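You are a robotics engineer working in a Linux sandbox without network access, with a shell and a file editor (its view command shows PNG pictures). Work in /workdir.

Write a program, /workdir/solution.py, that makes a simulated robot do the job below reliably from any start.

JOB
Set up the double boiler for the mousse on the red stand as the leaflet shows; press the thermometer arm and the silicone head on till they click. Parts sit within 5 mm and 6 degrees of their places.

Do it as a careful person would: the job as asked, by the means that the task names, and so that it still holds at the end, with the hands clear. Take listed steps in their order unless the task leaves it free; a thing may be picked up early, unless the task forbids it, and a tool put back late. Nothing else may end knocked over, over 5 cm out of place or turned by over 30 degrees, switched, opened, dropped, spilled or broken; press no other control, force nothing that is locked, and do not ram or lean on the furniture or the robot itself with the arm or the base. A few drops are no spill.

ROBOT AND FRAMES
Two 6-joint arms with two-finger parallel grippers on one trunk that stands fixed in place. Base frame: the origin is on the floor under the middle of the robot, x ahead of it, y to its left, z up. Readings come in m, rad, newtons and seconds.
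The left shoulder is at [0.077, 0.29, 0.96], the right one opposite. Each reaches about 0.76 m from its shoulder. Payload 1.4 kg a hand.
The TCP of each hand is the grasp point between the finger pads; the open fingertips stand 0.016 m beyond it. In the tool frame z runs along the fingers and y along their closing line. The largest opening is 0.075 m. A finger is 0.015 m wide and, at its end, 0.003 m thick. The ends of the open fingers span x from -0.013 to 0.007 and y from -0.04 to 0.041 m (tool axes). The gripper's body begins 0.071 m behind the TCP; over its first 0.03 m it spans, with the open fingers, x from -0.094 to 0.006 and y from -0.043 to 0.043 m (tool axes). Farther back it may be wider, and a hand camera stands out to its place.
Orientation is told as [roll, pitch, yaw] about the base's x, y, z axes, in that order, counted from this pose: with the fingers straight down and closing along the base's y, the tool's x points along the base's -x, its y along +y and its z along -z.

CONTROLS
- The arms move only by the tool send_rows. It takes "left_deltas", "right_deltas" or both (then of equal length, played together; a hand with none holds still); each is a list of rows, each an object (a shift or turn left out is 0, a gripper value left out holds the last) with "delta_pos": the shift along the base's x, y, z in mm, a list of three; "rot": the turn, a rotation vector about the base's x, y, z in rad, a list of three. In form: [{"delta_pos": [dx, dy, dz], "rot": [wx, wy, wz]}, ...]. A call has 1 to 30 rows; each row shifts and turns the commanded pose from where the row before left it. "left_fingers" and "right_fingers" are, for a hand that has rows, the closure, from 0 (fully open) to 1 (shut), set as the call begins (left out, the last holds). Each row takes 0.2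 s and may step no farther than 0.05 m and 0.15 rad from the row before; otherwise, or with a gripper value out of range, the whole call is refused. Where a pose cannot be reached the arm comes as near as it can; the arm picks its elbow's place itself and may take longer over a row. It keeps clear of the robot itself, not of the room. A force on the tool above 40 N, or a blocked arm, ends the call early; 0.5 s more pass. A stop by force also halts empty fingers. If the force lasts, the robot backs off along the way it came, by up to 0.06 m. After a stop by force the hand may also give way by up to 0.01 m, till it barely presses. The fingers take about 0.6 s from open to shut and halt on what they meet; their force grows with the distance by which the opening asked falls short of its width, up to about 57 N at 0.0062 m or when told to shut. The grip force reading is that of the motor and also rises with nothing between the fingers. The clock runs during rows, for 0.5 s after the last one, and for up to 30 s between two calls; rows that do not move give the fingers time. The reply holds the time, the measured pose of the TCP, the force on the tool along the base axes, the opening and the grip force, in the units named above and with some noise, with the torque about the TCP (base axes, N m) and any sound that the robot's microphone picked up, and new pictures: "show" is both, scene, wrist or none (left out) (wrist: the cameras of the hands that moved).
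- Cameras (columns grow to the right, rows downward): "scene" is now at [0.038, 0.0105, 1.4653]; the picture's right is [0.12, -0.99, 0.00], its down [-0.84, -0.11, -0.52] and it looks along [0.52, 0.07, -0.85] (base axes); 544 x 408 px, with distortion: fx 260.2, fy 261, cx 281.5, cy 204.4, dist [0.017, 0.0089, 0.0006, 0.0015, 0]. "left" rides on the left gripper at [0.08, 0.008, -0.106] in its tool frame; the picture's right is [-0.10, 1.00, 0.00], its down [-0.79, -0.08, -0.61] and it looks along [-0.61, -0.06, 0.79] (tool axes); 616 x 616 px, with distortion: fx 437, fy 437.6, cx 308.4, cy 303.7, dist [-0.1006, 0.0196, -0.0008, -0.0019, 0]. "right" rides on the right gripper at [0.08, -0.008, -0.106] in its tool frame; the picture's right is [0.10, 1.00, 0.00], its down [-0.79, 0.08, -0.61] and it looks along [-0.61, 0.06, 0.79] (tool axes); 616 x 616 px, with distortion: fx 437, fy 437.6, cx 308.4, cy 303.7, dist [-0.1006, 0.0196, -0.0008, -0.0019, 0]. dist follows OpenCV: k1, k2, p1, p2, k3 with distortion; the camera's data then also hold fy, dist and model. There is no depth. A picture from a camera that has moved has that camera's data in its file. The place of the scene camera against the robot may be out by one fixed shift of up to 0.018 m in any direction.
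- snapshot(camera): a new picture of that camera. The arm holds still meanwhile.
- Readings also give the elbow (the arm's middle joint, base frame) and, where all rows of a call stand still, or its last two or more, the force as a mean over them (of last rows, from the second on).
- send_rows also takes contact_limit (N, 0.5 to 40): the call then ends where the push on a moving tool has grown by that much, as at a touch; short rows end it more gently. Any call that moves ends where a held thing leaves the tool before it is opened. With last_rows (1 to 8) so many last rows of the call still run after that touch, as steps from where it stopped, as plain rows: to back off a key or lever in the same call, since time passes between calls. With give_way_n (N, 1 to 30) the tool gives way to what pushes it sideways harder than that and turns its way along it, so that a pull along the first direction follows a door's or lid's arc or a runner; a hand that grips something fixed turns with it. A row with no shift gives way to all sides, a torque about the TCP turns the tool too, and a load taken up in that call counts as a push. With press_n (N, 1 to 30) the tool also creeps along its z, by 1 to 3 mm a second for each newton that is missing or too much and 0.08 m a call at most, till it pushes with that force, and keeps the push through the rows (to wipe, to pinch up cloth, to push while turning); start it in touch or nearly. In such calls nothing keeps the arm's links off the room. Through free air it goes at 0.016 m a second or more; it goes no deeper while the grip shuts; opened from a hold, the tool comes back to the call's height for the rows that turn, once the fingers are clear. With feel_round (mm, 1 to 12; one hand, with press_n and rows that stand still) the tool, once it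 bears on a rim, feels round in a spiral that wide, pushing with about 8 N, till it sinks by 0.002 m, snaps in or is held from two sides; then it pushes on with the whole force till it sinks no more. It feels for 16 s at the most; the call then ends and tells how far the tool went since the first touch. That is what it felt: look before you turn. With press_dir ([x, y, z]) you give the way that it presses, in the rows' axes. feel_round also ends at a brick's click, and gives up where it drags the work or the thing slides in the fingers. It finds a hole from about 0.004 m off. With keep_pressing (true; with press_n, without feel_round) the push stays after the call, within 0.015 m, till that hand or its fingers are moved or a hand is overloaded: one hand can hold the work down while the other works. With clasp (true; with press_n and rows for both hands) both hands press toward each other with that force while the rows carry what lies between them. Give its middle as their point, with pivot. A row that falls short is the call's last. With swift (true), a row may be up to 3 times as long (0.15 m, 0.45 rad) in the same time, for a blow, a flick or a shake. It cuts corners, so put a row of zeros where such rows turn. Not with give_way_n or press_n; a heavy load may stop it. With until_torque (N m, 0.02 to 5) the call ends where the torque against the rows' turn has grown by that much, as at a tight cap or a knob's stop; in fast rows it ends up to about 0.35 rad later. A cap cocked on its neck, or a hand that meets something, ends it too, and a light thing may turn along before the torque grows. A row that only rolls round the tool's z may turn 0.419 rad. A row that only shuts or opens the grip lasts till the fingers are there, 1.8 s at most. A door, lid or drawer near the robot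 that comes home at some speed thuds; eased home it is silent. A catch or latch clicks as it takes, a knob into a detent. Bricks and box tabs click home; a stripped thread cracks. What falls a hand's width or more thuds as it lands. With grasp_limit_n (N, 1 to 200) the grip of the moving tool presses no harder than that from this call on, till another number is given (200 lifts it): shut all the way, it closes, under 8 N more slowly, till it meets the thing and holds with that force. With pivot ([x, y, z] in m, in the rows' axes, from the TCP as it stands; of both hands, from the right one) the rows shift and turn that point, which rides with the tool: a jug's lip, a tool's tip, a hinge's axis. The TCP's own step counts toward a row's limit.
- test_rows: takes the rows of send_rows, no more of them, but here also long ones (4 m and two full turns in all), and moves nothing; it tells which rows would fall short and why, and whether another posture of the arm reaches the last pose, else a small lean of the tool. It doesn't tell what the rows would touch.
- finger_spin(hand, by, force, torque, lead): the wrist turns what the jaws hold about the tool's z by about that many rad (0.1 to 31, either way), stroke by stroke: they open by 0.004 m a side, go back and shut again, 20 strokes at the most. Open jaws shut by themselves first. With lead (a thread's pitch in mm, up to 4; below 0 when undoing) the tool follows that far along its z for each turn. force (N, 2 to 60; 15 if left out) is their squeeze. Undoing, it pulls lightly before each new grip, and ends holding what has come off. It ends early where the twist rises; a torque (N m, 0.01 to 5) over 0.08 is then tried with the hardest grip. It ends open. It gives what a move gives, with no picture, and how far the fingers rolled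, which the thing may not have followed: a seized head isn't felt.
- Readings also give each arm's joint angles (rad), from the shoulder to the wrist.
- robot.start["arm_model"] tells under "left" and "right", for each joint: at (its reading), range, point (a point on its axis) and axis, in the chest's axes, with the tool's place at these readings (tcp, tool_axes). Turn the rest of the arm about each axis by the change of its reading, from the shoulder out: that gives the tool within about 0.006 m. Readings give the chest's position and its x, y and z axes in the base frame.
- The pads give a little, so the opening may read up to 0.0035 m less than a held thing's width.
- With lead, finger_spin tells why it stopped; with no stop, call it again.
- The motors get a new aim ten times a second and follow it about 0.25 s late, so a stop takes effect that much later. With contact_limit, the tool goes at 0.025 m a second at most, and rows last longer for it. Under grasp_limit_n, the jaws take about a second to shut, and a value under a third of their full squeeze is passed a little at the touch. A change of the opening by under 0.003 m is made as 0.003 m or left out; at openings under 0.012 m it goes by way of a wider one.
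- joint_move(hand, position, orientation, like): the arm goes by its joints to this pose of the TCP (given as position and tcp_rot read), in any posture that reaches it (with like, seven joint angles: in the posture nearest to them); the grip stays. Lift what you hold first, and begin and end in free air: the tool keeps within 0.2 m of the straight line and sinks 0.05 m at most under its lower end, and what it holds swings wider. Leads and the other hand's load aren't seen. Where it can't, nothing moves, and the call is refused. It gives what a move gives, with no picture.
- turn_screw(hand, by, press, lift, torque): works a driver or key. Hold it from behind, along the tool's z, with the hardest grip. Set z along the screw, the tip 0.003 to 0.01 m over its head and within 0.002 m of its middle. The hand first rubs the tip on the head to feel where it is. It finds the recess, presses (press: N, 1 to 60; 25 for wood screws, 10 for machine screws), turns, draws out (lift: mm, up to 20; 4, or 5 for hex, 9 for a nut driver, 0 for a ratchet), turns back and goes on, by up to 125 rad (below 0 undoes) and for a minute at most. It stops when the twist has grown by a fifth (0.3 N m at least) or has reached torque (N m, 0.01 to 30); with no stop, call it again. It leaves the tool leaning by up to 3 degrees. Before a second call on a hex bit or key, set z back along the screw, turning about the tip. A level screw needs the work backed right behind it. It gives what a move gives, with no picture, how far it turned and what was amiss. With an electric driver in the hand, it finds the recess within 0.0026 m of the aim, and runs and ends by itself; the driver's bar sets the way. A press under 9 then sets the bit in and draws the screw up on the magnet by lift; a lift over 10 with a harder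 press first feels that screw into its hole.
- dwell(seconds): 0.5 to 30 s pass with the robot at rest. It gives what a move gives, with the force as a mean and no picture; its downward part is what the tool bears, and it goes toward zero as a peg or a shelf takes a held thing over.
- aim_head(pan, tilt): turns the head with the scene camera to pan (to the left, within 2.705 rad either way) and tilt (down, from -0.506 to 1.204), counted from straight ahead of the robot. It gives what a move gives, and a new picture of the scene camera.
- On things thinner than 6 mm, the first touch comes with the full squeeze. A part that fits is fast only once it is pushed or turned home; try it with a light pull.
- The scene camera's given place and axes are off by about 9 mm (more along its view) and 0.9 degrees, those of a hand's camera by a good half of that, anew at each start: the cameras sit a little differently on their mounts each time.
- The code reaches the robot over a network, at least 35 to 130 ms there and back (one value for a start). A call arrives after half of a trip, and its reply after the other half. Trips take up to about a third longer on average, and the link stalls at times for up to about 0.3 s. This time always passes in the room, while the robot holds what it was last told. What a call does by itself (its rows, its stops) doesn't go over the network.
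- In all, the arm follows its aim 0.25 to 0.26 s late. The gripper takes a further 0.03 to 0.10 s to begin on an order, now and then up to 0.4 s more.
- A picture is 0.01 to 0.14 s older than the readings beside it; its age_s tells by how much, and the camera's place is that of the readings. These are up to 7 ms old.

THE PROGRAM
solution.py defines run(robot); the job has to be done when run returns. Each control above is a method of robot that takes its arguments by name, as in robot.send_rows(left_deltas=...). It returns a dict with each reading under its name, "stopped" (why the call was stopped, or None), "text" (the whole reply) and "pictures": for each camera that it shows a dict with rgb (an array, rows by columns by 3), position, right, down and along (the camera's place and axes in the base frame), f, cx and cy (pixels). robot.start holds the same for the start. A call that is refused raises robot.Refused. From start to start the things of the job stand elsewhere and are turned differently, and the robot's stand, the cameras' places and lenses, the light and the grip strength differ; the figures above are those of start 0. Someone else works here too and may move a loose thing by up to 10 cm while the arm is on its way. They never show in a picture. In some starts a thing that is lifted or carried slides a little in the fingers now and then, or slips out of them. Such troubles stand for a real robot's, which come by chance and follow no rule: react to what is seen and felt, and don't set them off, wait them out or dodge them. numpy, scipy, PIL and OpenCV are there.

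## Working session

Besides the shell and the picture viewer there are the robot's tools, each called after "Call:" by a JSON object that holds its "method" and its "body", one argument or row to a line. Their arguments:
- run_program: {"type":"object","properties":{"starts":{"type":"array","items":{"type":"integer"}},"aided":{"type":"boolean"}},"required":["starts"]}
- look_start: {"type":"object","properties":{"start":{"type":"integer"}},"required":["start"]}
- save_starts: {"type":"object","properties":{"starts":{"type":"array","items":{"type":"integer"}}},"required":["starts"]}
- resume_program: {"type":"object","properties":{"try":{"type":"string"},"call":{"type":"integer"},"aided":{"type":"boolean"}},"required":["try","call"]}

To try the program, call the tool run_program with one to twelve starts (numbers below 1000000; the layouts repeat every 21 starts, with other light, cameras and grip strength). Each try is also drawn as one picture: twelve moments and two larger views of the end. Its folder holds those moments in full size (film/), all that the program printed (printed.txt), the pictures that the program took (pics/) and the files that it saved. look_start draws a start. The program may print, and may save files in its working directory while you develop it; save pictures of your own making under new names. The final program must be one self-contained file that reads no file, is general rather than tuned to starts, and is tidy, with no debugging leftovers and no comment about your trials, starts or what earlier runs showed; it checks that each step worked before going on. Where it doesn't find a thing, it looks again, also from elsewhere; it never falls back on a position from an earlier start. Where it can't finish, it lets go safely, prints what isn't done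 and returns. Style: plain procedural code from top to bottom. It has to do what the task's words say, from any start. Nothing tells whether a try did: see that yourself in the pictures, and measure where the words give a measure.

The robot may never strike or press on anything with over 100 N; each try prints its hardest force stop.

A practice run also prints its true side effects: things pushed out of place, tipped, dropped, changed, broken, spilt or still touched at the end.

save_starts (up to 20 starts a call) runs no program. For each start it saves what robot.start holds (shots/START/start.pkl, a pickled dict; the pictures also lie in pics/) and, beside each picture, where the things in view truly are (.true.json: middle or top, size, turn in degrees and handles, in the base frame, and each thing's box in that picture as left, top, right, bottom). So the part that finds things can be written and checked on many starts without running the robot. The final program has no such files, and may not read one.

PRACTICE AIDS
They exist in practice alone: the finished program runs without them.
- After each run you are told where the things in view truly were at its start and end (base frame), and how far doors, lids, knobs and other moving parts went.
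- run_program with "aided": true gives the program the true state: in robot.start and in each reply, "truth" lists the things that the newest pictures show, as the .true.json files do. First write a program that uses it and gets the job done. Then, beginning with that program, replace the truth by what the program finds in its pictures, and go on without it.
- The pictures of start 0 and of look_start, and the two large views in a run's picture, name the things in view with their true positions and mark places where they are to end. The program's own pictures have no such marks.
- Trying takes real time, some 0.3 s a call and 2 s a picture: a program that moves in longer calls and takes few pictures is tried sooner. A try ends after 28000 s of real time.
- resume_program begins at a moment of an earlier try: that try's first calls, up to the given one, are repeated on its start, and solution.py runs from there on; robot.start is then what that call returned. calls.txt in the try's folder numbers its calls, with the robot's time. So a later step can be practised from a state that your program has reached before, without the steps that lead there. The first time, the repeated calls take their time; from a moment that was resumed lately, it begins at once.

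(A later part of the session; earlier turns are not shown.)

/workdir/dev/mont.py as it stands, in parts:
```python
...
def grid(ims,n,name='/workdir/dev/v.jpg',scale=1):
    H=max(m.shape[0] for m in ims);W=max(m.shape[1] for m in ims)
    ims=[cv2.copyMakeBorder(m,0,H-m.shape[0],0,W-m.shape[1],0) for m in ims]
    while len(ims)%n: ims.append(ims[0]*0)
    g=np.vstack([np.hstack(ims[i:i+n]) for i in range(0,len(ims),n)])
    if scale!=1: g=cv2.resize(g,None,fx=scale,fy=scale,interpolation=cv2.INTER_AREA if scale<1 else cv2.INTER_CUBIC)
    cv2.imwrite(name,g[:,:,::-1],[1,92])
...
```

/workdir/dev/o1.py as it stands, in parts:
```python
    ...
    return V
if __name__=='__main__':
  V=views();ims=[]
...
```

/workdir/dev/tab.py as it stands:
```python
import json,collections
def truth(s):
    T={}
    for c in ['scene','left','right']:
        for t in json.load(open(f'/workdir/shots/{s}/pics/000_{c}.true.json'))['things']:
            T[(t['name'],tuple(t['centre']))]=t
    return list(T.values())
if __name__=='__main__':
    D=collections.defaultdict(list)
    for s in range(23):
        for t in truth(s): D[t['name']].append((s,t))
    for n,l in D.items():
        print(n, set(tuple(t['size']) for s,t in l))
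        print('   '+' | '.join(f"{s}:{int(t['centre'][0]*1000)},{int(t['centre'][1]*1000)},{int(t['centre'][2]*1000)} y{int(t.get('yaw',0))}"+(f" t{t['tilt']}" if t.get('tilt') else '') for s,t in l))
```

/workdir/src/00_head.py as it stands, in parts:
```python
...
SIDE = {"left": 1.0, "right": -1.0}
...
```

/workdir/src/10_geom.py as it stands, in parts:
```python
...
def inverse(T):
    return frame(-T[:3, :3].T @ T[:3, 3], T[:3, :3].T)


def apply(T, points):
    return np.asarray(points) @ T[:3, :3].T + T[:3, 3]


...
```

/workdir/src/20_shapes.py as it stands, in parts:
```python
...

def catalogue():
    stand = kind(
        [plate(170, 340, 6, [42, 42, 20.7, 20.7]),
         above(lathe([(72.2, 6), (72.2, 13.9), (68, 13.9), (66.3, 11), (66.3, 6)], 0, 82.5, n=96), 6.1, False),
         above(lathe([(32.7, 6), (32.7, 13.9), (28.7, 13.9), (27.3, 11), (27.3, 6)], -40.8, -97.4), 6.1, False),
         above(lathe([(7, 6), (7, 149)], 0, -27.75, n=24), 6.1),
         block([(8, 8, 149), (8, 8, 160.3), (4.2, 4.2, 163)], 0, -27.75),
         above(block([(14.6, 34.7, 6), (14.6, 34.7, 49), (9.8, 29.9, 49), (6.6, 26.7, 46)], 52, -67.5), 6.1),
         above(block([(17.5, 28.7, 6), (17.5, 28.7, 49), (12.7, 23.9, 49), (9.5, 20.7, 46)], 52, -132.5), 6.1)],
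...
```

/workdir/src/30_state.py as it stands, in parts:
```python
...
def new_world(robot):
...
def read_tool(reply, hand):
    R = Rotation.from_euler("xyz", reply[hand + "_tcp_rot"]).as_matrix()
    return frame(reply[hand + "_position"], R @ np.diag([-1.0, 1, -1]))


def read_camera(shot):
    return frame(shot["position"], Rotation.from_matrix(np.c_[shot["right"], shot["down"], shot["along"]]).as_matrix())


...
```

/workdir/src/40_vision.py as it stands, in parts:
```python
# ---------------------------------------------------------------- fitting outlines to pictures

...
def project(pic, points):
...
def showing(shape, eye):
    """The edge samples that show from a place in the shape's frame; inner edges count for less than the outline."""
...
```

Call:
{"method": "run_program", "body": {
  "starts": [0],
  "aided": true
}}

```text
start 0: the program ran to its end; ended at 77 s after 37 calls; force stops 0; side effects: none; picture: runs/012_start0/film.png
truly, at the start (base frame, m): pot stand middle [0.584, 0.036, 0.821], turned -89.0 degrees; small steel pot middle [0.444, 0.349, 0.776], turned 135.0 degrees; small glass bowl middle [0.71, 0.372, 0.773], turned -86.0 degrees; chocolate chunk middle [0.367, -0.037, 0.748], turned -179.0 degrees; chocolate chunk middle [0.378, 0.022, 0.752], turned 34.0 degrees; chocolate chunk middle [0.422, -0.107, 0.752], turned -161.0 degrees; yolk cup middle [0.424, 0.135, 0.761], turned -91.0 degrees; beech spatula middle [0.545, -0.397, 0.763], turned -94.0 degrees; spatula handle middle [0.553, -0.337, 0.764], turned -94.0 degrees; dial thermometer middle [0.603, -0.191, 0.758], turned -176.0 degrees; silicone head middle [0.492, -0.262, 0.765], turned -94.0 degrees; thermometer arm middle [0.413, -0.154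, 0.747], turned -180.0 degrees; chocolate platter middle [0.423, 0.0, 0.744], turned -90.0 degrees; utensil rest middle [0.56, -0.329, 0.793], turned -94.0 degrees
truly, at the end (base frame, m): pot stand middle [0.584, 0.036, 0.821], turned -89.0 degrees; small steel pot middle [0.444, 0.349, 0.776], turned 135.0 degrees; small glass bowl middle [0.71, 0.372, 0.773], turned -86.0 degrees; chocolate chunk middle [0.367, -0.037, 0.748], turned -179.0 degrees; chocolate chunk middle [0.378, 0.022, 0.752], turned 34.0 degrees; chocolate chunk middle [0.422, -0.107, 0.752], turned -161.0 degrees; yolk cup middle [0.424, 0.135, 0.761], turned -91.0 degrees; beech spatula middle [0.545, -0.397, 0.763], turned -94.0 degrees; spatula handle middle [0.553, -0.337, 0.764], turned -94.0 degrees; dial thermometer middle [0.603, -0.191, 0.758], turned -176.0 degrees; silicone head middle [0.492, -0.262, 0.765], turned -94.0 degrees; thermometer arm middle [0.413, -0.154, 0.747], turned -180.0 degrees; door lever middle [0.239, 0.522, 1.021], turned to -0.0 degrees (shut 0.0, open 40.0); utensil rest middle [0.56, -0.329, 0.793], turned -94.0 degrees; chocolate platter middle [0.423, 0.0, 0.744], turned -90.0 degrees
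truly, parts that move: door lever turns from 0 (shut) to 40 (open) degrees: -0 at the start, -0 to -0 on the way, -0 at the end
```

```bash
cd /workdir; cat runs/012*/trace.txt; cat > dev/r.py <<'E'
from s import *
def rundir(run):
    a=str(run).split('_');return sorted(glob.glob('/workdir/runs/%s_start%s'%('%03d'%int(a[0]) if a[0] else '*',a[1] if a[1:] else '*')))[-1]
def load(run):
    D=pickle.load(open(rundir(run)+'/dev.pkl','rb'));D['pics']=[(r,c,p) for r in D['log'][1:] for c,p in r['pictures'].items()];return D
def shot(p): return {**p,'rgb':cv2.imdecode(p['rgb'],1)}
KINDS=catalogue()
def overlay(p,cam,items,txt='',zoom=None,size=616):
    p=shot(p);pic=SimpleNamespace(dist=p['dist'],focal=np.array([p['f'],p['fy']]),centre=np.array([p['cx'],p['cy']]))
    U=[project(pic,apply(T,showing(KINDS[n] if isinstance(n,str) else n,inverse(T)[:3,3])[:,:3])) for n,T,_ in items]
    z,o=size/616,np.zeros(2)
    if zoom is not None and U:
        u=np.clip(U[zoom],0,615);z=np.clip(size*.8/(np.ptp(u,axis=0).max()+1),z,4);o=np.clip((u.min(0)+u.max(0))/2-size/2/z,0,616-size/z)
    m=cv2.warpAffine((255*(p['rgb']/255.)**.7).astype('u1'),np.array([[z,0,-z*o[0]],[0,z,-z*o[1]]]),(size,size),flags=cv2.INTER_CUBIC)
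    for u,(n,T,q) in zip(U,items):
        for v in (u-o)*z: cv2.circle(m,tuple((np.clip(v,-99,999)*16).astype(int)),10,(0,255,0) if q>.55 else (255,0,255),-1,cv2.LINE_AA,4)
    m=np.ascontiguousarray(m if cam=='scene' else m[::-1,::-1]);cv2.putText(m,txt,(5,20),0,.6,(255,255,0),2);return m
def world_at(D,state):
    r=D['log'][0];start={**r,'pictures':{}};w0={}
    for h in SIDE:
        r2,c,p=[x for x in D['pics'] if x[1]==h][0];T=read_tool(r,h)@inverse(read_tool(r2,h))@read_camera(p);start['pictures'][h]=dict(position=T[:3,3],right=T[:3,0],down=T[:3,1],along=T[:3,2])
    globals()['catalogue']=lambda:KINDS;import s;s.catalogue=catalogue
    w=new_world(SimpleNamespace(start=start));restore(w,state);return w
def restore(w,st,things=True):
    w.x[:66]=st['x'][:66];w.P[:66]=0;w.P[:,:66]=0;w.P[:66,:66]=st['P'][:66,:66]
    for h,a in st['arms'].items(): w.arms[h].__dict__.update(a)
    if things:
        w.P=st['P'].copy();w.__dict__.update(st['misc'])
        for n,v in st['things'].items():
            t=w.things[n];t.pose,t.hand,t.placed=v
            if t.hand: w.arms[t.hand].held=t
if __name__=='__main__':
    D=load(sys.argv[1]);ims=[];a=sys.argv[3:]+[None]*3
    for i in eval(sys.argv[2]):
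        r,c,p=D['pics'][i];it={}
        for e in D['ev']:
            if e[0]==i and (e[1] not in it or e[3]>it[e[1]][2]): it[e[1]]=e[1:]
        k=[j for j,n in enumerate(it) if a[2] and n.endswith(a[2])]
        ims.append(overlay(p,c,list(it.values()) if a[2]!='raw' else [],f'{i} {c}',zoom=k[0] if k else None,size=int(a[1] or 400)))
    grid(ims,int(a[0] or 4))
E
cd dev; python3 r.py 12 "range(17)" 5 380
```

```text
[0 t0 p-1] fingers left True [ 3.5 -0.3  0.8 -0.7 -0.4 -1.6]
[0 t0 p-1] fingers right True [ 4.8  3.  -3.7  0.   3.2  0.3]
[3 t7 p0]    see scene stand m0.90 s2 sh1.00  [ -2.8  -5.5 -15.3] [-0.1  0.4 -0.2]
[5 t13 p1] fingers left True [ 3.6 -0.4  0.8 -0.9 -1.4 -2.9]
[5 t13 p1]    see left stand m0.84 s2 sh0.82  [ -1.4   7.9 -12.7] [1.4 0.1 1.2]
[7 t18 p2]    see left stand m0.85 s4 sh0.91  [-2.3  1.4 -4.2] [0.  0.3 0.1]
[9 t22 p3]    see left stand m0.86 s1 sh0.99  [ 1.3 -0.2  4.2] [-0.1 -0.4  0.1]
[11 t26 p4]    see left stand m0.87 s2 sh0.88  [-1.1  0.1 -2.3] [ 0.3  0.4 -0. ]
[13 t29 p5]    see left stand m0.86 s3 sh0.67  [-0.5 -1.6  0.5] [-0.  -0.1 -0.3]
[19 t38 p8]    see left stand m0.89 s1 sh0.58  [-1.  -0.1 -0.5] [-0.   0.1 -0. ]
[22 t49 p9] fingers right True [ 4.6  3.  -3.6 -0.3  4.7  0.8]
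[22 t49 p9]    see right stand m0.82 s2 sh0.89  [ -2.9   9.4 -18.2] [ 0.7  0.7 -0.3]
[24 t55 p10]    see right stand m0.84 s3 sh0.93  [ 0.3 -0.5  2.1] [ 0.3 -0.2  0.2]
[26 t60 p11]    see right stand m0.80 s2 sh0.93  [ 0.8  0.6 -1. ] [-0.   0.1 -0.1]
[28 t63 p12]    see right stand m0.82 s0 sh0.95  [0.6 0.2 0.7] [-0.1 -0.1 -0. ]
[30 t66 p13]    see right stand m0.79 s1 sh0.88  [-0.6  1.4 -0. ] [0.1 0.1 0.1]
[36 t74 p16]    see right stand m0.83 s1 sh0.68  [ 0.3 -1.3 -1.5] [-0.2 -0.  -0.1]
[37 t77 p16] [575.  31. 740.] [ -2.1  -3.3  -1.2  18.8 -30.1 -27.4  -0.   -0.   -0.   -0.    0.    0.    0.    0.4   3.2  -1.6  -0.5   0.5   2.6   1.2   0.6   0.6   1.4   1.1   3.8  -0.5   0.8  -1.5  -3.   -3.   -2.9  -8.9   0.7  40.7  17.5  -5.3
   0.   -0.   -0.    0.   -0.1   0.    0.    0.3   3.9  -0.4   1.6  -0.2   2.7   1.2   0.4   0.2   0.8   1.    4.5   2.6  -3.6  -2.5   5.6   1.1  -1.5  -0.1 -14.6   3.4  -0.1   5.1]
[37 t77 p16] END cpu 5
```

View /workdir/dev/v.jpg

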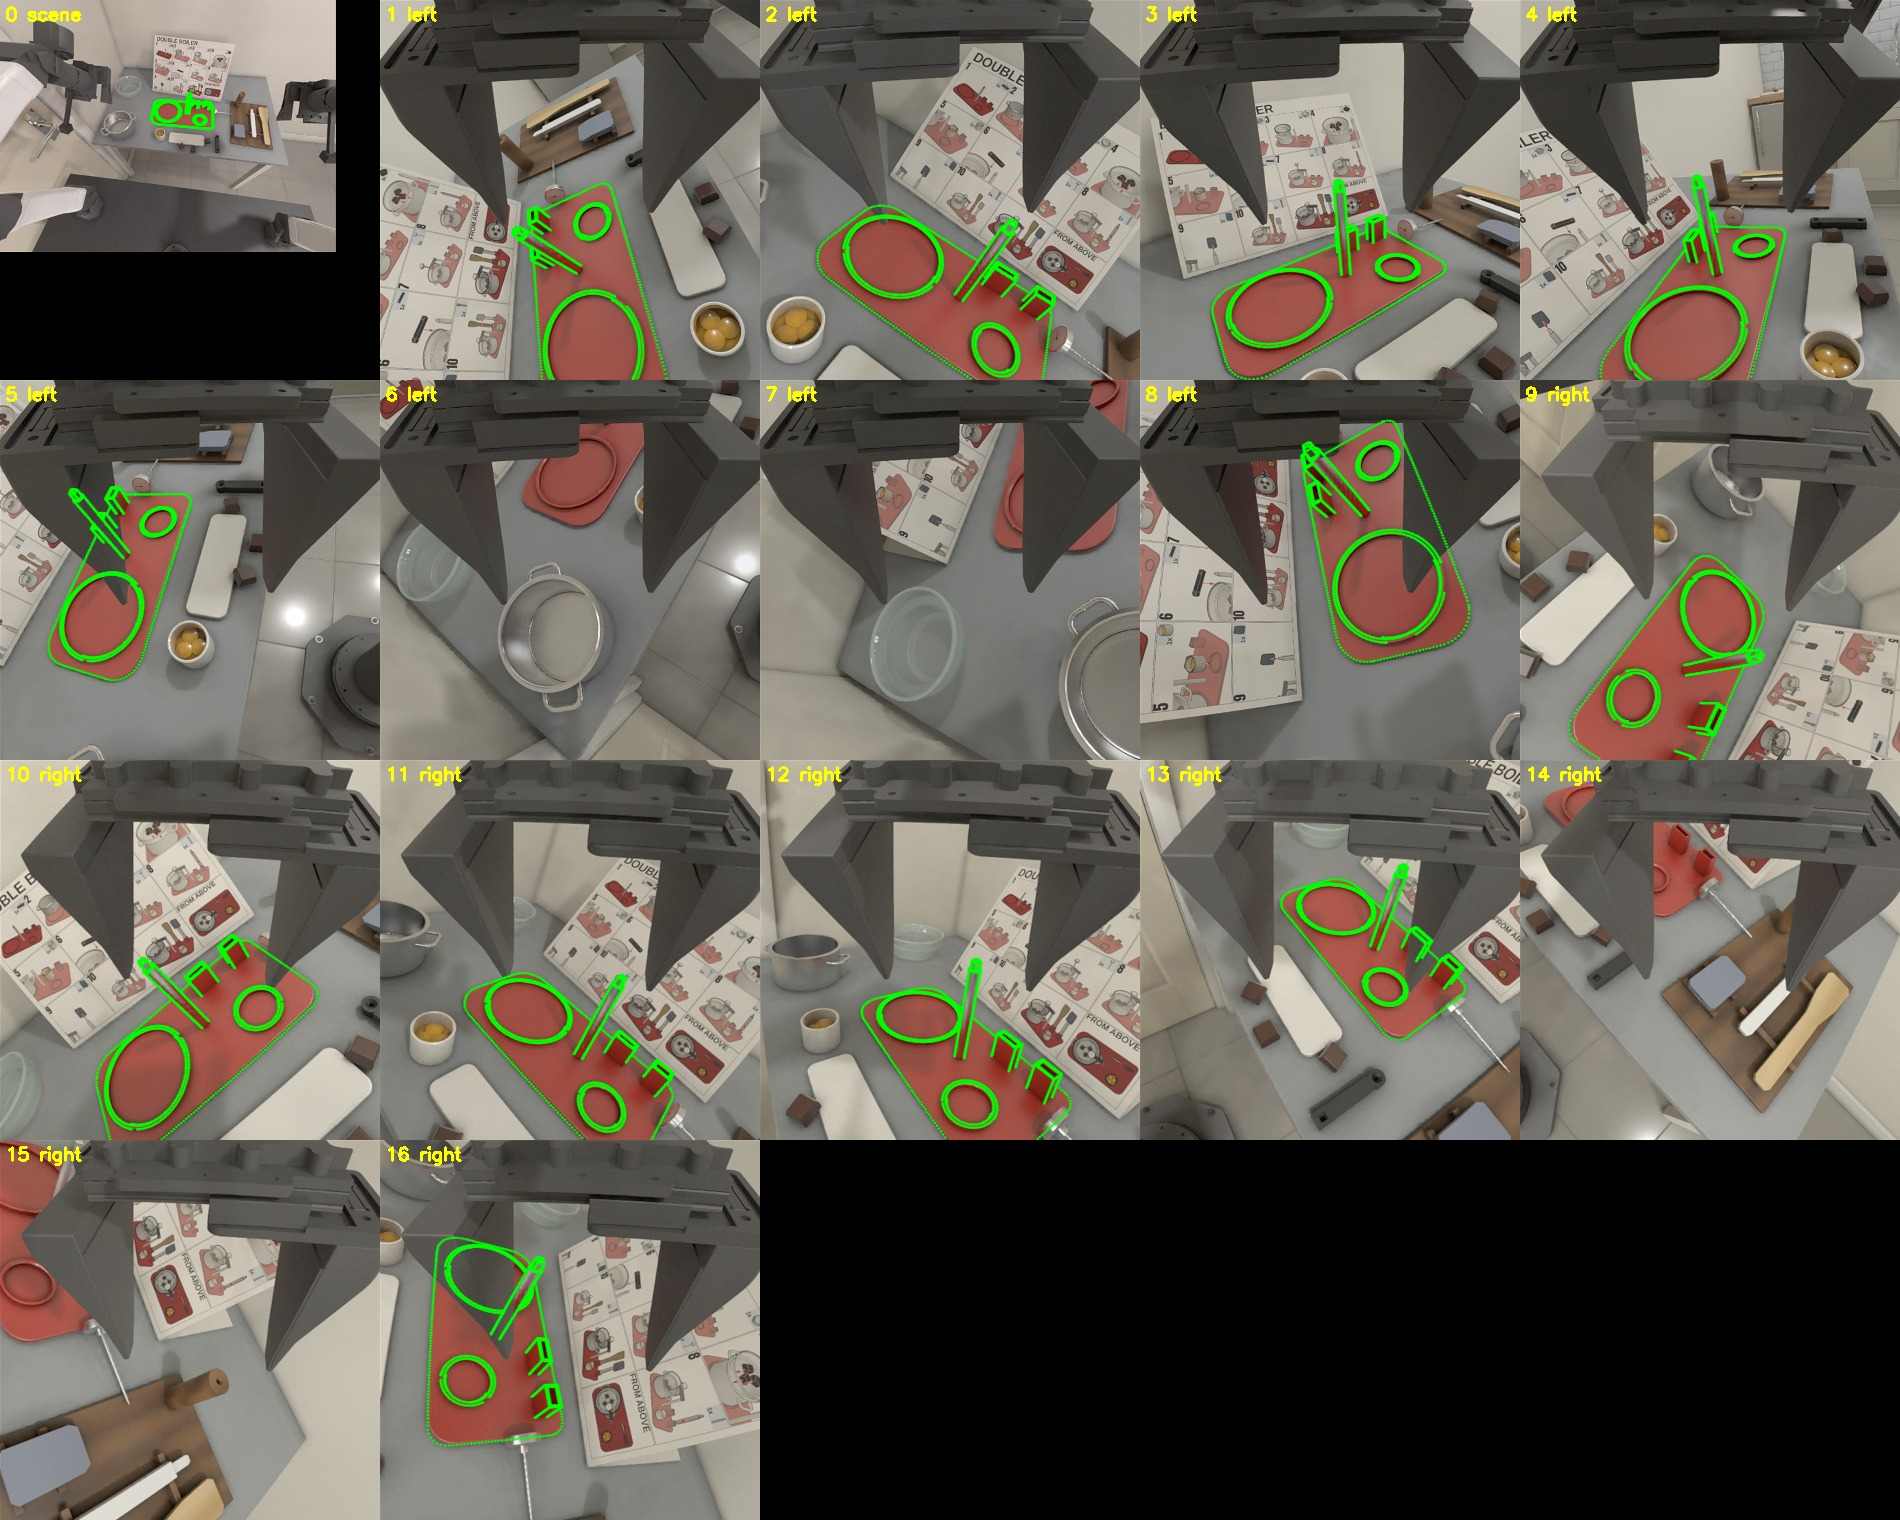

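```bash
cd /workdir && wc -l src/* && cat src/00_head.py src/10_geom.py src/20_shapes.py
```

```text
   41 src/00_head.py
  118 src/10_geom.py
  212 src/20_shapes.py
  152 src/30_state.py
  241 src/40_vision.py
  283 src/50_plan.py
  146 src/60_motion.py
 1193 total
"""Sets up the double boiler on the red stand as the leaflet shows.

The outlines of the known parts are fitted to the pictures. One Kalman filter keeps the
places of all things together with the errors of the arms and cameras. Each part is picked
up, seen again in the fingers, brought over its place, put in and checked.
Frames are 4 x 4 matrices in metres; shapes are written in millimetres.
"""
from functools import lru_cache
from types import SimpleNamespace

import cv2
import numpy as np
from scipy.sparse.csgraph import dijkstra
from scipy.spatial import ConvexHull
from scipy.spatial.transform import Rotation

X, Y, UP = np.eye(3)
TABLE = 0.74
SIDE = {"left": 1.0, "right": -1.0}
OTHER = {"left": "right", "right": "left"}

# The arm: link lengths, joint ranges, stiffness (N m / rad) and the lead that overcomes friction (rad).
UPPER_ARM, WRIST = 0.264, 0.074
FOREARM = np.array([-0.06, 0, 0.245])
TOOL = np.array([0.044, 0, 0.1663])
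LOWEST = np.array([-1.3, -0.7, 0.42, -1.48, 0.1, -2.0])
HIGHEST = np.array([1.5, 1.95, 2.7, 1.49, 3.04, 2.0])
LINK_MASS = np.array([1.47, 0.98, 0.47, 0.40, 0.75])
STIFFNESS = np.array([80.0, 80, 80, 10, 10, 10])
FRICTION = np.array([5, 20, 16, 16, 10, 11]) / 1000
OPEN = 0.075

# Sections of a finger: z, front x, back x, inner y, outer y (mm, y from the pad).
FINGER = np.array([(-70, 5.5, -88, 5, 23), (-45, 5.4, -62.3, 3.55, 20.94), (-12.54, 5.23, -29.59, 0.83, 7.55),
                   (1.68, 5.16, -19, 0.46, 5.06), (14.52, 5.1, -5.65, 0.12, 2.81)])


class Setback(Exception):
    """A step did not work out."""


# ---------------------------------------------------------------- frames and kinematics

def rx(a):
    c, s = np.cos(a), np.sin(a)
    return np.array([[1, 0, 0], [0, c, -s], [0, s, c]])


def ry(a):
    c, s = np.cos(a), np.sin(a)
    return np.array([[c, 0, s], [0, 1, 0], [-s, 0, c]])


def rz(a):
    c, s = np.cos(a), np.sin(a)
    return np.array([[c, -s, 0], [s, c, 0], [0, 0, 1]])


def frame(p=(0, 0, 0), R=None):
    T = np.eye(4)
    T[:3, 3] = p
    if R is not None:
        T[:3, :3] = R
    return T


def inverse(T):
    return frame(-T[:3, :3].T @ T[:3, 3], T[:3, :3].T)


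def apply(T, points):
    return np.asarray(points) @ T[:3, :3].T + T[:3, 3]


def shifted(T, by):
    return frame(T[:3, 3] + by, T[:3, :3])


def twist(d):
    """The frame of a small shift d[:3] and turn d[3:]."""
    return frame(d[:3], cv2.Rodrigues(np.array(d[3:], float))[0])


def untwist(T):
    return np.r_[T[:3, 3], Rotation.from_matrix(T[:3, :3]).as_rotvec()]


def adjoint(T):
    """Takes a small motion told in the frame T into the frame that T is told in."""
    A = np.zeros((6, 6))
    A[:3, :3] = A[3:, 3:] = T[:3, :3]
    A[:3, 3:] = np.cross(T[:3, 3], T[:3, :3].T).T
    return A


def unit(v):
    return v / (np.linalg.norm(v, axis=-1, keepdims=True) + 1e-12)


def turn_onto(a, b):
    """The least turn that takes the direction a to the direction b."""
    axis = np.cross(a, b)
    return cv2.Rodrigues(unit(axis) * np.arctan2(np.linalg.norm(axis), a @ b))[0]


def turned(T, R, about):
    return frame(about + R @ (T[:3, 3] - about), R @ T[:3, :3])


def joint_frames(hand, q):
    """Points and axes of the six joints, and the frame of the tool."""
    s = SIDE[hand]
    base = np.array([0.06, 0.3 * s, 0.96])
    R = rz(-s * q[0])
    across = R[:, 1]
    shoulder = base + 0.02 * R[:, 0]
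    R = R @ ry(q[1])
    elbow = shoulder + UPPER_ARM * R[:, 2]
    R = R @ ry(q[2])
    wrist = elbow + R @ FOREARM
    R = R @ ry(q[3])
    centre = wrist + WRIST * R[:, 2]
    swing = -s * R[:, 0]
    R = R @ rx(-s * (q[4] - np.pi / 2)) @ rz(-s * q[5])
    points = np.array([base, shoulder, elbow, wrist, centre, centre])
    axes = np.array([-s * UP, across, across, across, swing, -s * R[:, 2]])
    return points, axes, frame(centre + R @ TOOL, R)


def forward(hand, q):
    return joint_frames(hand, q)[2]


def jacobian(hand, q, point=None):
    """Shift of a point on the tool, and the tool's turn, for each joint (base axes)."""
    points, axes, T = joint_frames(hand, q)
    point = T[:3, 3] if point is None else point
    return np.vstack([np.cross(axes, point - points).T, axes.T])


def joints_for(hand, T):
    """Joint angles for one or many tool frames; beyond reach the elbow angle falls below its range."""
    s = SIDE[hand]
    R = T[..., :3, :3]
    x, y, z = np.moveaxis(T[..., :3, 3] - R @ TOOL - [0.06, 0.3 * s, 0.96], -1, 0)
    pan = np.arctan2(y, x)
    cos, sin = np.cos(pan)[..., None], np.sin(pan)[..., None]
    ahead, across = cos * R[..., 0, :] + sin * R[..., 1, :], cos * R[..., 1, :] - sin * R[..., 0, :]
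    pitch = np.arctan2(ahead[..., 2], R[..., 2, 2]) % (2 * np.pi)
    swing = -np.arcsin(np.clip(across[..., 2], -1, 1))
    roll = np.arctan2(across[..., 0], across[..., 1])
    out, up = np.hypot(x, y) - 0.02 - WRIST * np.sin(pitch), z - WRIST * np.cos(pitch)
    fore, crook = np.linalg.norm(FOREARM), np.arctan2(-FOREARM[0], FOREARM[2])
    k = (out * out + up * up - UPPER_ARM ** 2 - fore ** 2) / (2 * UPPER_ARM * fore)
    bend = np.arccos(np.clip(k, -1, 1)) - np.maximum(k - 1, 0)
    lift = np.arctan2(out, up) - np.arctan2(fore * np.sin(bend), UPPER_ARM + fore * np.cos(bend))
    return np.stack([-s * pan, lift, bend + crook, pitch - lift - bend - crook, np.pi / 2 - s * swing, -s * roll], -1)


# ---------------------------------------------------------------- shapes of the things

def loft(rings, hides=True, spacing=2.0, crease=0.6):
    """A surface through rings of points: samples of its edges, and its hull for telling what it hides.

    A sample holds its place, its direction, the normals of its two faces, whether it is sharp, and its length.
    """
    rings = np.array(rings, float) / 1000
    V = np.concatenate([0 * rings[:1] + rings[0].mean(0), rings, 0 * rings[:1] + rings[-1].mean(0)])
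    W = np.roll(V, -1, 1)
    N = unit(np.cross(W[1:] - V[:-1], V[1:] - W[:-1]) * 1e6)
    a, b, n1, n2 = [np.vstack([around.reshape(-1, 3), along.reshape(-1, 3)]) for around, along in
                    [(V[1:-1], V[1:-2]), (W[1:-1], V[2:-1]), (N[:-1], N[1:-1]), (N[1:], np.roll(N, 1, 1)[1:-1])]]
    length = np.linalg.norm(b - a, axis=1)
    n = np.maximum(1, (1000 * length / spacing + 0.377).astype(int))
    i = np.repeat(np.arange(len(n)), n)
    share = (np.arange(len(i)) - (np.cumsum(n) - n)[i] + 0.5) / n[i]
    sharp = (n1 * n2).sum(1) < np.cos(crease)
    edges = np.c_[a[i] + (b - a)[i] * share[:, None], np.c_[unit(b - a), n1, n2, sharp, length / n][i]]
    corners = rings[:, ::max(1, rings.shape[1] // 24)].reshape(-1, 3)
    return edges, [np.unique(ConvexHull(corners).equations.round(5), axis=0)] if hides else []


def lathe(profile, x=0, y=0, n=48, **options):
    a = np.arange(n) * 2 * np.pi / n
    return loft([np.c_[x + r * np.cos(a), y + r * np.sin(a), z + 0 * a] for r, z in profile], **options)


def block(profile, x=0, y=0, **options):
    corners = [(1, 1), (-1, 1), (-1, -1), (1, -1)]
    return loft([[(x + a * u / 2, y + b * v / 2, z) for a, b in corners] for u, v, z in profile], **options)


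def plate(u, v, height, radii):
    corners = [(1, 1), (-1, 1), (-1, -1), (1, -1)]
    return loft([[(a * (u / 2 - r) + (r - inset) * np.cos(t), b * (v / 2 - r) + (r - inset) * np.sin(t), z)
                  for i, ((a, b), r) in enumerate(zip(corners, radii)) for t in np.linspace(i, i + 1, 8) * np.pi / 2]
                 for inset, z in [(1, 0), (0, 1), (0, height - 1), (1, height)]], spacing=4, crease=1)


def pot_handle(side):
    half = [(22, 61)] + [(11 + 11 * np.cos(a), 77 + 11 * np.sin(a)) for a in np.linspace(0, np.pi / 2, 5)]
    path = side * np.array(half + [(-x, y) for x, y in half[::-1]])
    a = np.arange(12) * np.pi / 6
    return loft([np.c_[x - 2.6 * dy * np.cos(a), y + 2.6 * dx * np.cos(a), 56 + 2.6 * np.sin(a)]
                 for (x, y), (dx, dy) in zip(path, unit(np.gradient(path, axis=0)))], hides=False, crease=3)


def above(piece, z, hides=True):
    """Only those edges of a piece that lie above z."""
    return piece[0][piece[0][:, 2] > z / 1000], piece[1] if hides else []


def box(u, v, bottom, top, x=0, y=0, corner=0, wall=1e4, lean=0):
    """A solid to keep clear of: its frame, then its half sizes, corner radius, wall and padding."""
    middle = np.array([x, y, (bottom + top) / 2]) / 1000
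    return frame(middle, ry(lean)), np.array([u / 2, v / 2, (top - bottom) / 2, corner, wall, 0]) / 1000


def drum(r, bottom, top, x=0, y=0, wall=1e4):
    return box(2 * r, 2 * r, bottom, top, x, y, r, wall)


def grips(centre, closing, down, past, width, cost=0.0, pitches=range(-40, 51, 5), best=15):
    """Ways to pinch a thing from above, for both senses of the closing line and many leans of the tool.

    The fingertips end `past` mm below the centre.
    """
    found = []
    centre, down = np.array(centre) / 1000, np.array(down, float)
    for y in (closing, -closing):
        for pitch in pitches:
            R = np.c_[np.cross(y, down), y, down] @ ry(-np.radians(pitch))
            pad = np.array([-0.3 * past, 0, 16 - past]) / 1000
            tips = (np.array([[0.005, 0, 0.016], [-0.005, 0, 0.016]]) - pad) @ R.T @ down
            tool = frame(centre - R @ pad + (past / 1000 - tips.max()) * down, R)
            found.append(SimpleNamespace(tool=tool, centre=centre, width=width / 1000,
                                         cost=cost + ((pitch - best) / 50) ** 2))
    return found


def kind(pieces, solids=(), flat=False, **facts):
    """What is known of a sort of thing.

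    turns: how often it looks alike in a full turn; rests: the turns about its y in which it can lie;
    lead: how deep it goes into its place; play: how far off it may be on entering; press: the push that seats it.
    """
    edges = np.vstack([piece[0] for piece in pieces])
    size = np.ptp(edges[:, :3], axis=0)
    points = edges[:1, :3]
    apart = np.full(len(edges), np.inf)
    for _ in range(70):
        apart = np.minimum(apart, np.linalg.norm(edges[:, :3] - points[-1], axis=1))
        points = np.vstack([points, edges[apart.argmax(), :3]])
    usual = dict(turns=1, rests=[0], grips=[], mass=0.02, squeeze=200, lead=0.0, play=0.001, press=2, clicks=False,
                 vessel=False, glass=False, match=0.55)
    hulls = sum([piece[1] for piece in pieces], [])
    return SimpleNamespace(edges=edges, hulls=hulls, screens=hulls[int(flat):], solids=solids, points=points,
                           middle=edges[:, :3].min(0) + size / 2, radius=np.linalg.norm(size) / 2,
                           **{**usual, **facts})


def flat_grips(thickness, stations):
    """Grips on the narrow sides of a flat utensil, at stations of (z, width, cost)."""
    return sum([grips((0, 0, z), Y, X, thickness / 2 - 1, width, cost) for z, width, cost in stations], [])


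def catalogue():
    stand = kind(
        [plate(170, 340, 6, [42, 42, 20.7, 20.7]),
         above(lathe([(72.2, 6), (72.2, 13.9), (68, 13.9), (66.3, 11), (66.3, 6)], 0, 82.5, n=96), 6.1, False),
         above(lathe([(32.7, 6), (32.7, 13.9), (28.7, 13.9), (27.3, 11), (27.3, 6)], -40.8, -97.4), 6.1, False),
         above(lathe([(7, 6), (7, 149)], 0, -27.75, n=24), 6.1),
         block([(8, 8, 149), (8, 8, 160.3), (4.2, 4.2, 163)], 0, -27.75),
         above(block([(14.6, 34.7, 6), (14.6, 34.7, 49), (9.8, 29.9, 49), (6.6, 26.7, 46)], 52, -67.5), 6.1),
         above(block([(17.5, 28.7, 6), (17.5, 28.7, 49), (12.7, 23.9, 49), (9.5, 20.7, 46)], 52, -132.5), 6.1)],
        [box(170, 340, -10, 6, corner=20), drum(72.2, 0, 14, 0, 82.5, 6), drum(32.7, 0, 14, -40.8, -97.4, 5.4),
         drum(7, 0, 163, 0, -27.75), box(14.6, 34.7, 0, 49, 52, -67.5), box(17.5, 28.7, 0, 49, 52, -132.5)],
        flat=True)
    lean = np.radians(35)
    leaflet = kind(
        [loft([np.array([(2, 210, z), (-2, 210, z), (-2, -210, z), (2, -210, z)]) @ ry(lean).T + [-3, 0, 133]
               for z in (-161, 161)], spacing=6)],
        [box(10, 420, -28, 294, lean=lean)])
    platter = kind([plate(60, 180, 8, [12.5] * 4)], [box(60, 180, -10, 8, corner=12)], flat=True, turns=2)
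    rest = kind(
        [block([(280, 200, 0), (280, 200, 8)], spacing=4), lathe([(17, 8), (17, 106)], 101.5, 68, n=32)],
        [box(280, 200, -10, 8), drum(17, 0, 106, 101.5, 68), box(8, 110, 0, 20, 51, -41.5),
         box(8, 110, 0, 20, -70, -41.5), box(8, 66, 0, 20, -62, 62), box(8, 66, 0, 20, -102, 62)], flat=True)
    pot = kind(
        [lathe([(57, 0), (62.3, 2.3), (64.6, 7.5), (64.6, 69)], n=72, crease=3),
         lathe([(68.5, 69), (68.5, 71), (62.2, 71), (62.2, 69)], n=72), pot_handle(1), pot_handle(-1)],
        [drum(65, 0, 71, wall=3), drum(68.5, 68, 71, wall=6), drum(62, 0, 3),
         box(50, 26, 53, 59, 0, 78), box(50, 26, 53, 59, 0, -78)],
        grips=sum([grips(rz(a) @ [64, 0, 62], rz(a)[:, 0], -UP, 14, 4, pitches=range(0, 51, 10), best=20)
                   for a in np.radians(range(-50, 51, 10))], []),
        turns=2, mass=0.3, lead=0.008, play=0.0015, press=3, vessel=True)
    bowl = kind(
        [lathe([(36, 0), (57.6, 12.5), (58.5, 36.6)], n=72, crease=3),
         lathe([(58.5, 36.6), (71.3, 41.3), (72.2, 62.4)], n=72, crease=3),
         lathe([(76.3, 62.4), (76.3, 66), (71.6, 66), (71.6, 62.4)], n=72)],
        [drum(45, 0, 4), drum(59, 4, 40, wall=5), drum(72, 37, 43, wall=17), drum(74, 40, 66, wall=4)],
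        grips=grips((73, 0, 58), X, -UP, 10, 4, pitches=range(0, 66, 5), best=20),
        turns=24, mass=0.25, lead=0.038, play=0.0015, press=3, vessel=True, glass=True)
    cup = kind(
        [lathe([(23, 0), (25.1, 0.9), (26, 3), (26, 42), (22.8, 42), (22.8, 30)], crease=1)], [drum(26, 0, 42)],
        grips=grips((0, 0, 29), Y, -UP, 13, 52, pitches=range(-20, 51, 5), best=20),
        turns=24, mass=0.08, squeeze=20, lead=0.008, vessel=True)
    chunk = kind(
        [block([(26, 26, 0), (26, 26, 5), (20.8, 20.8, 15.2)], spacing=1.5)], [box(26, 26, 0, 6), box(23, 23, 0, 15)],
        grips=grips((0, 0, 5), Y, -UP, 3.5, 26, best=20) + grips((0, 0, 5), Y, UP, 6, 26, 1)
        + grips((0, 0, 5), Y, X, 6, 26, 1),
        turns=4, rests=[0, 180, 104], mass=0.01, squeeze=15)
    arm = kind(
        [block([(17.7, 75.8, 0), (17.7, 75.8, 14)], 0, 29), lathe([(10.3, 0), (10.3, 14), (6, 14), (2.5, 10)], 0, 75.3, n=32),
         above(block([(8, 8, 10), (8, 8, 14)]), 13.9, False)],
        [box(17.7, 76, 0, 14, 0, 29), drum(10.3, 0, 14, 0, 75.3)],
        grips=sum([grips((0, y, 7), X, down, 5, 17.7, y / 20) for y in (1, 15, 35, 55) for down in (UP, -UP)]
                  + [grips((0, 30, 7), UP, down, 6, 14, 4) for down in (X, -X)], []),
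        rests=[0, 90, -90, 180], lead=0.014, play=0.0007, press=28, clicks=True)
    thermometer = kind(
        [lathe([(0.5, 0), (1.55, 2), (1.55, 99)], n=16, crease=1), lathe([(4.7, 99), (4.7, 104)], n=24),
         lathe([(19.4, 104), (19.4, 114)])],
        [drum(2, 0, 104), drum(19.4, 104, 114)],
        grips=sum([grips((0, 0, 109), Y, ry(a) @ -UP, 8, 38.8, pitches=[15]) for a in np.radians(range(0, 181, 6))], [])
        + sum([grips((0, 0, z), Y, ry(a) @ -UP, 4, 3, 4, pitches=[15])
               for z in (25, 85) for a in np.radians(range(60, 181, 10))], []),
        turns=36, rests=[80, 68, 155, 180], squeeze=30, lead=0.099, press=1)
    handle = kind(
        [block([(5.7, 14, 0), (9, 20, 6), (9, 20, 148.5)]), block([(4, 12.7, 148.5), (4, 12.7, 172), (2.5, 8, 177)])],
        [box(9, 20, 0, 148.5), box(4, 12.7, 148, 177)],
        grips=flat_grips(9, [(138, 20, 0), (120, 20, 0.3), (100, 20, 1), (70, 20, 1), (45, 20, 1.5)]),
        turns=2, rests=[90], lead=0.043, play=0.0007, press=4)
    head = kind(
        [block([(11, 39.7, 0), (11, 50, 5.1), (11, 50, 45.5), (5.1, 50, 67.8), (3.6, 39.8, 76)])], [box(11, 50, 0, 76)],
        grips=flat_grips(11, [(16, 50, 0.2), (26, 50, 0), (34, 50, 0), (42, 50, 0.2)]),
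        turns=2, rests=[90], lead=0.028, play=0.0007, press=28, clicks=True)
    beech = kind(
        [block([(5.6, 17.5, 0), (6, 26, 6), (6, 26, 130)]),
         block([(6, 26, 130), (5.5, 44.5, 174), (5.5, 48.4, 222), (5.5, 37.5, 230)])],
        [box(6, 26, 0, 135), box(6, 38, 135, 160), box(6, 47, 160, 230)],
        grips=flat_grips(6, [(212, 47.6, 0.2), (198, 46.5, 0), (184, 45.3, 0), (118, 26, 0), (90, 26, 0.5), (60, 26, 1.5)]),
        turns=2, rests=[90], mass=0.03, lead=0.043, play=0.0007, press=4)
    return {"stand": stand, "leaflet": leaflet, "rest": rest, "platter": platter, "pot": pot, "bowl": bowl, "cup": cup,
            "beech spatula": beech, "spatula handle": handle, "silicone head": head, "thermometer arm": arm,
            "chunk 1": chunk, "chunk 2": chunk, "chunk 3": chunk, "thermometer": thermometer}


def leaflet_steps():
    """The parts in the leaflet's order, each with the thing that it goes on and its frame on that thing."""
    steps = [("pot", "stand", (0, 82.5, 6), 0), ("bowl", "pot", (0, 0, 33), 0)]
    steps += [(f"chunk {i + 1}", "stand", rz(a) @ [0, 24, 0] + [0, 82.5, 43], a)
              for i, a in enumerate(np.radians([-120, 120, 0]))]
    steps += [("cup", "stand", (-40.8, -97.4, 6), 0), ("thermometer arm", "stand", (0, -27.75, 149), 0),
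              ("thermometer", "thermometer arm", (0, 75.3, -85), 0), ("spatula handle", "stand", (52, -132.5, 6), 0),
              ("silicone head", "spatula handle", (0, 0, 148.5), 0), ("beech spatula", "stand", (52, -67.5, 6), 0)]
    return {name: (base, frame(np.array(p) / 1000, rz(a))) for name, base, p, a in steps}


@lru_cache(maxsize=None)
def finger_shape(width):
    pieces = []
    for side in (1, -1):
        rings = [[(x, side * (500 * width + y), z) for x, y in
                  [(front, outer), (back, min(outer, inner + 3)), (back, inner), (front, inner)][::side]]
                 for z, front, back, inner, outer in FINGER]
        edges, hulls = above(loft(rings, spacing=1, crease=3), -40)
        edges[edges[:, 2] > 0.01, 13] *= 3
        pieces.append((edges, hulls))
    return kind(pieces)
```

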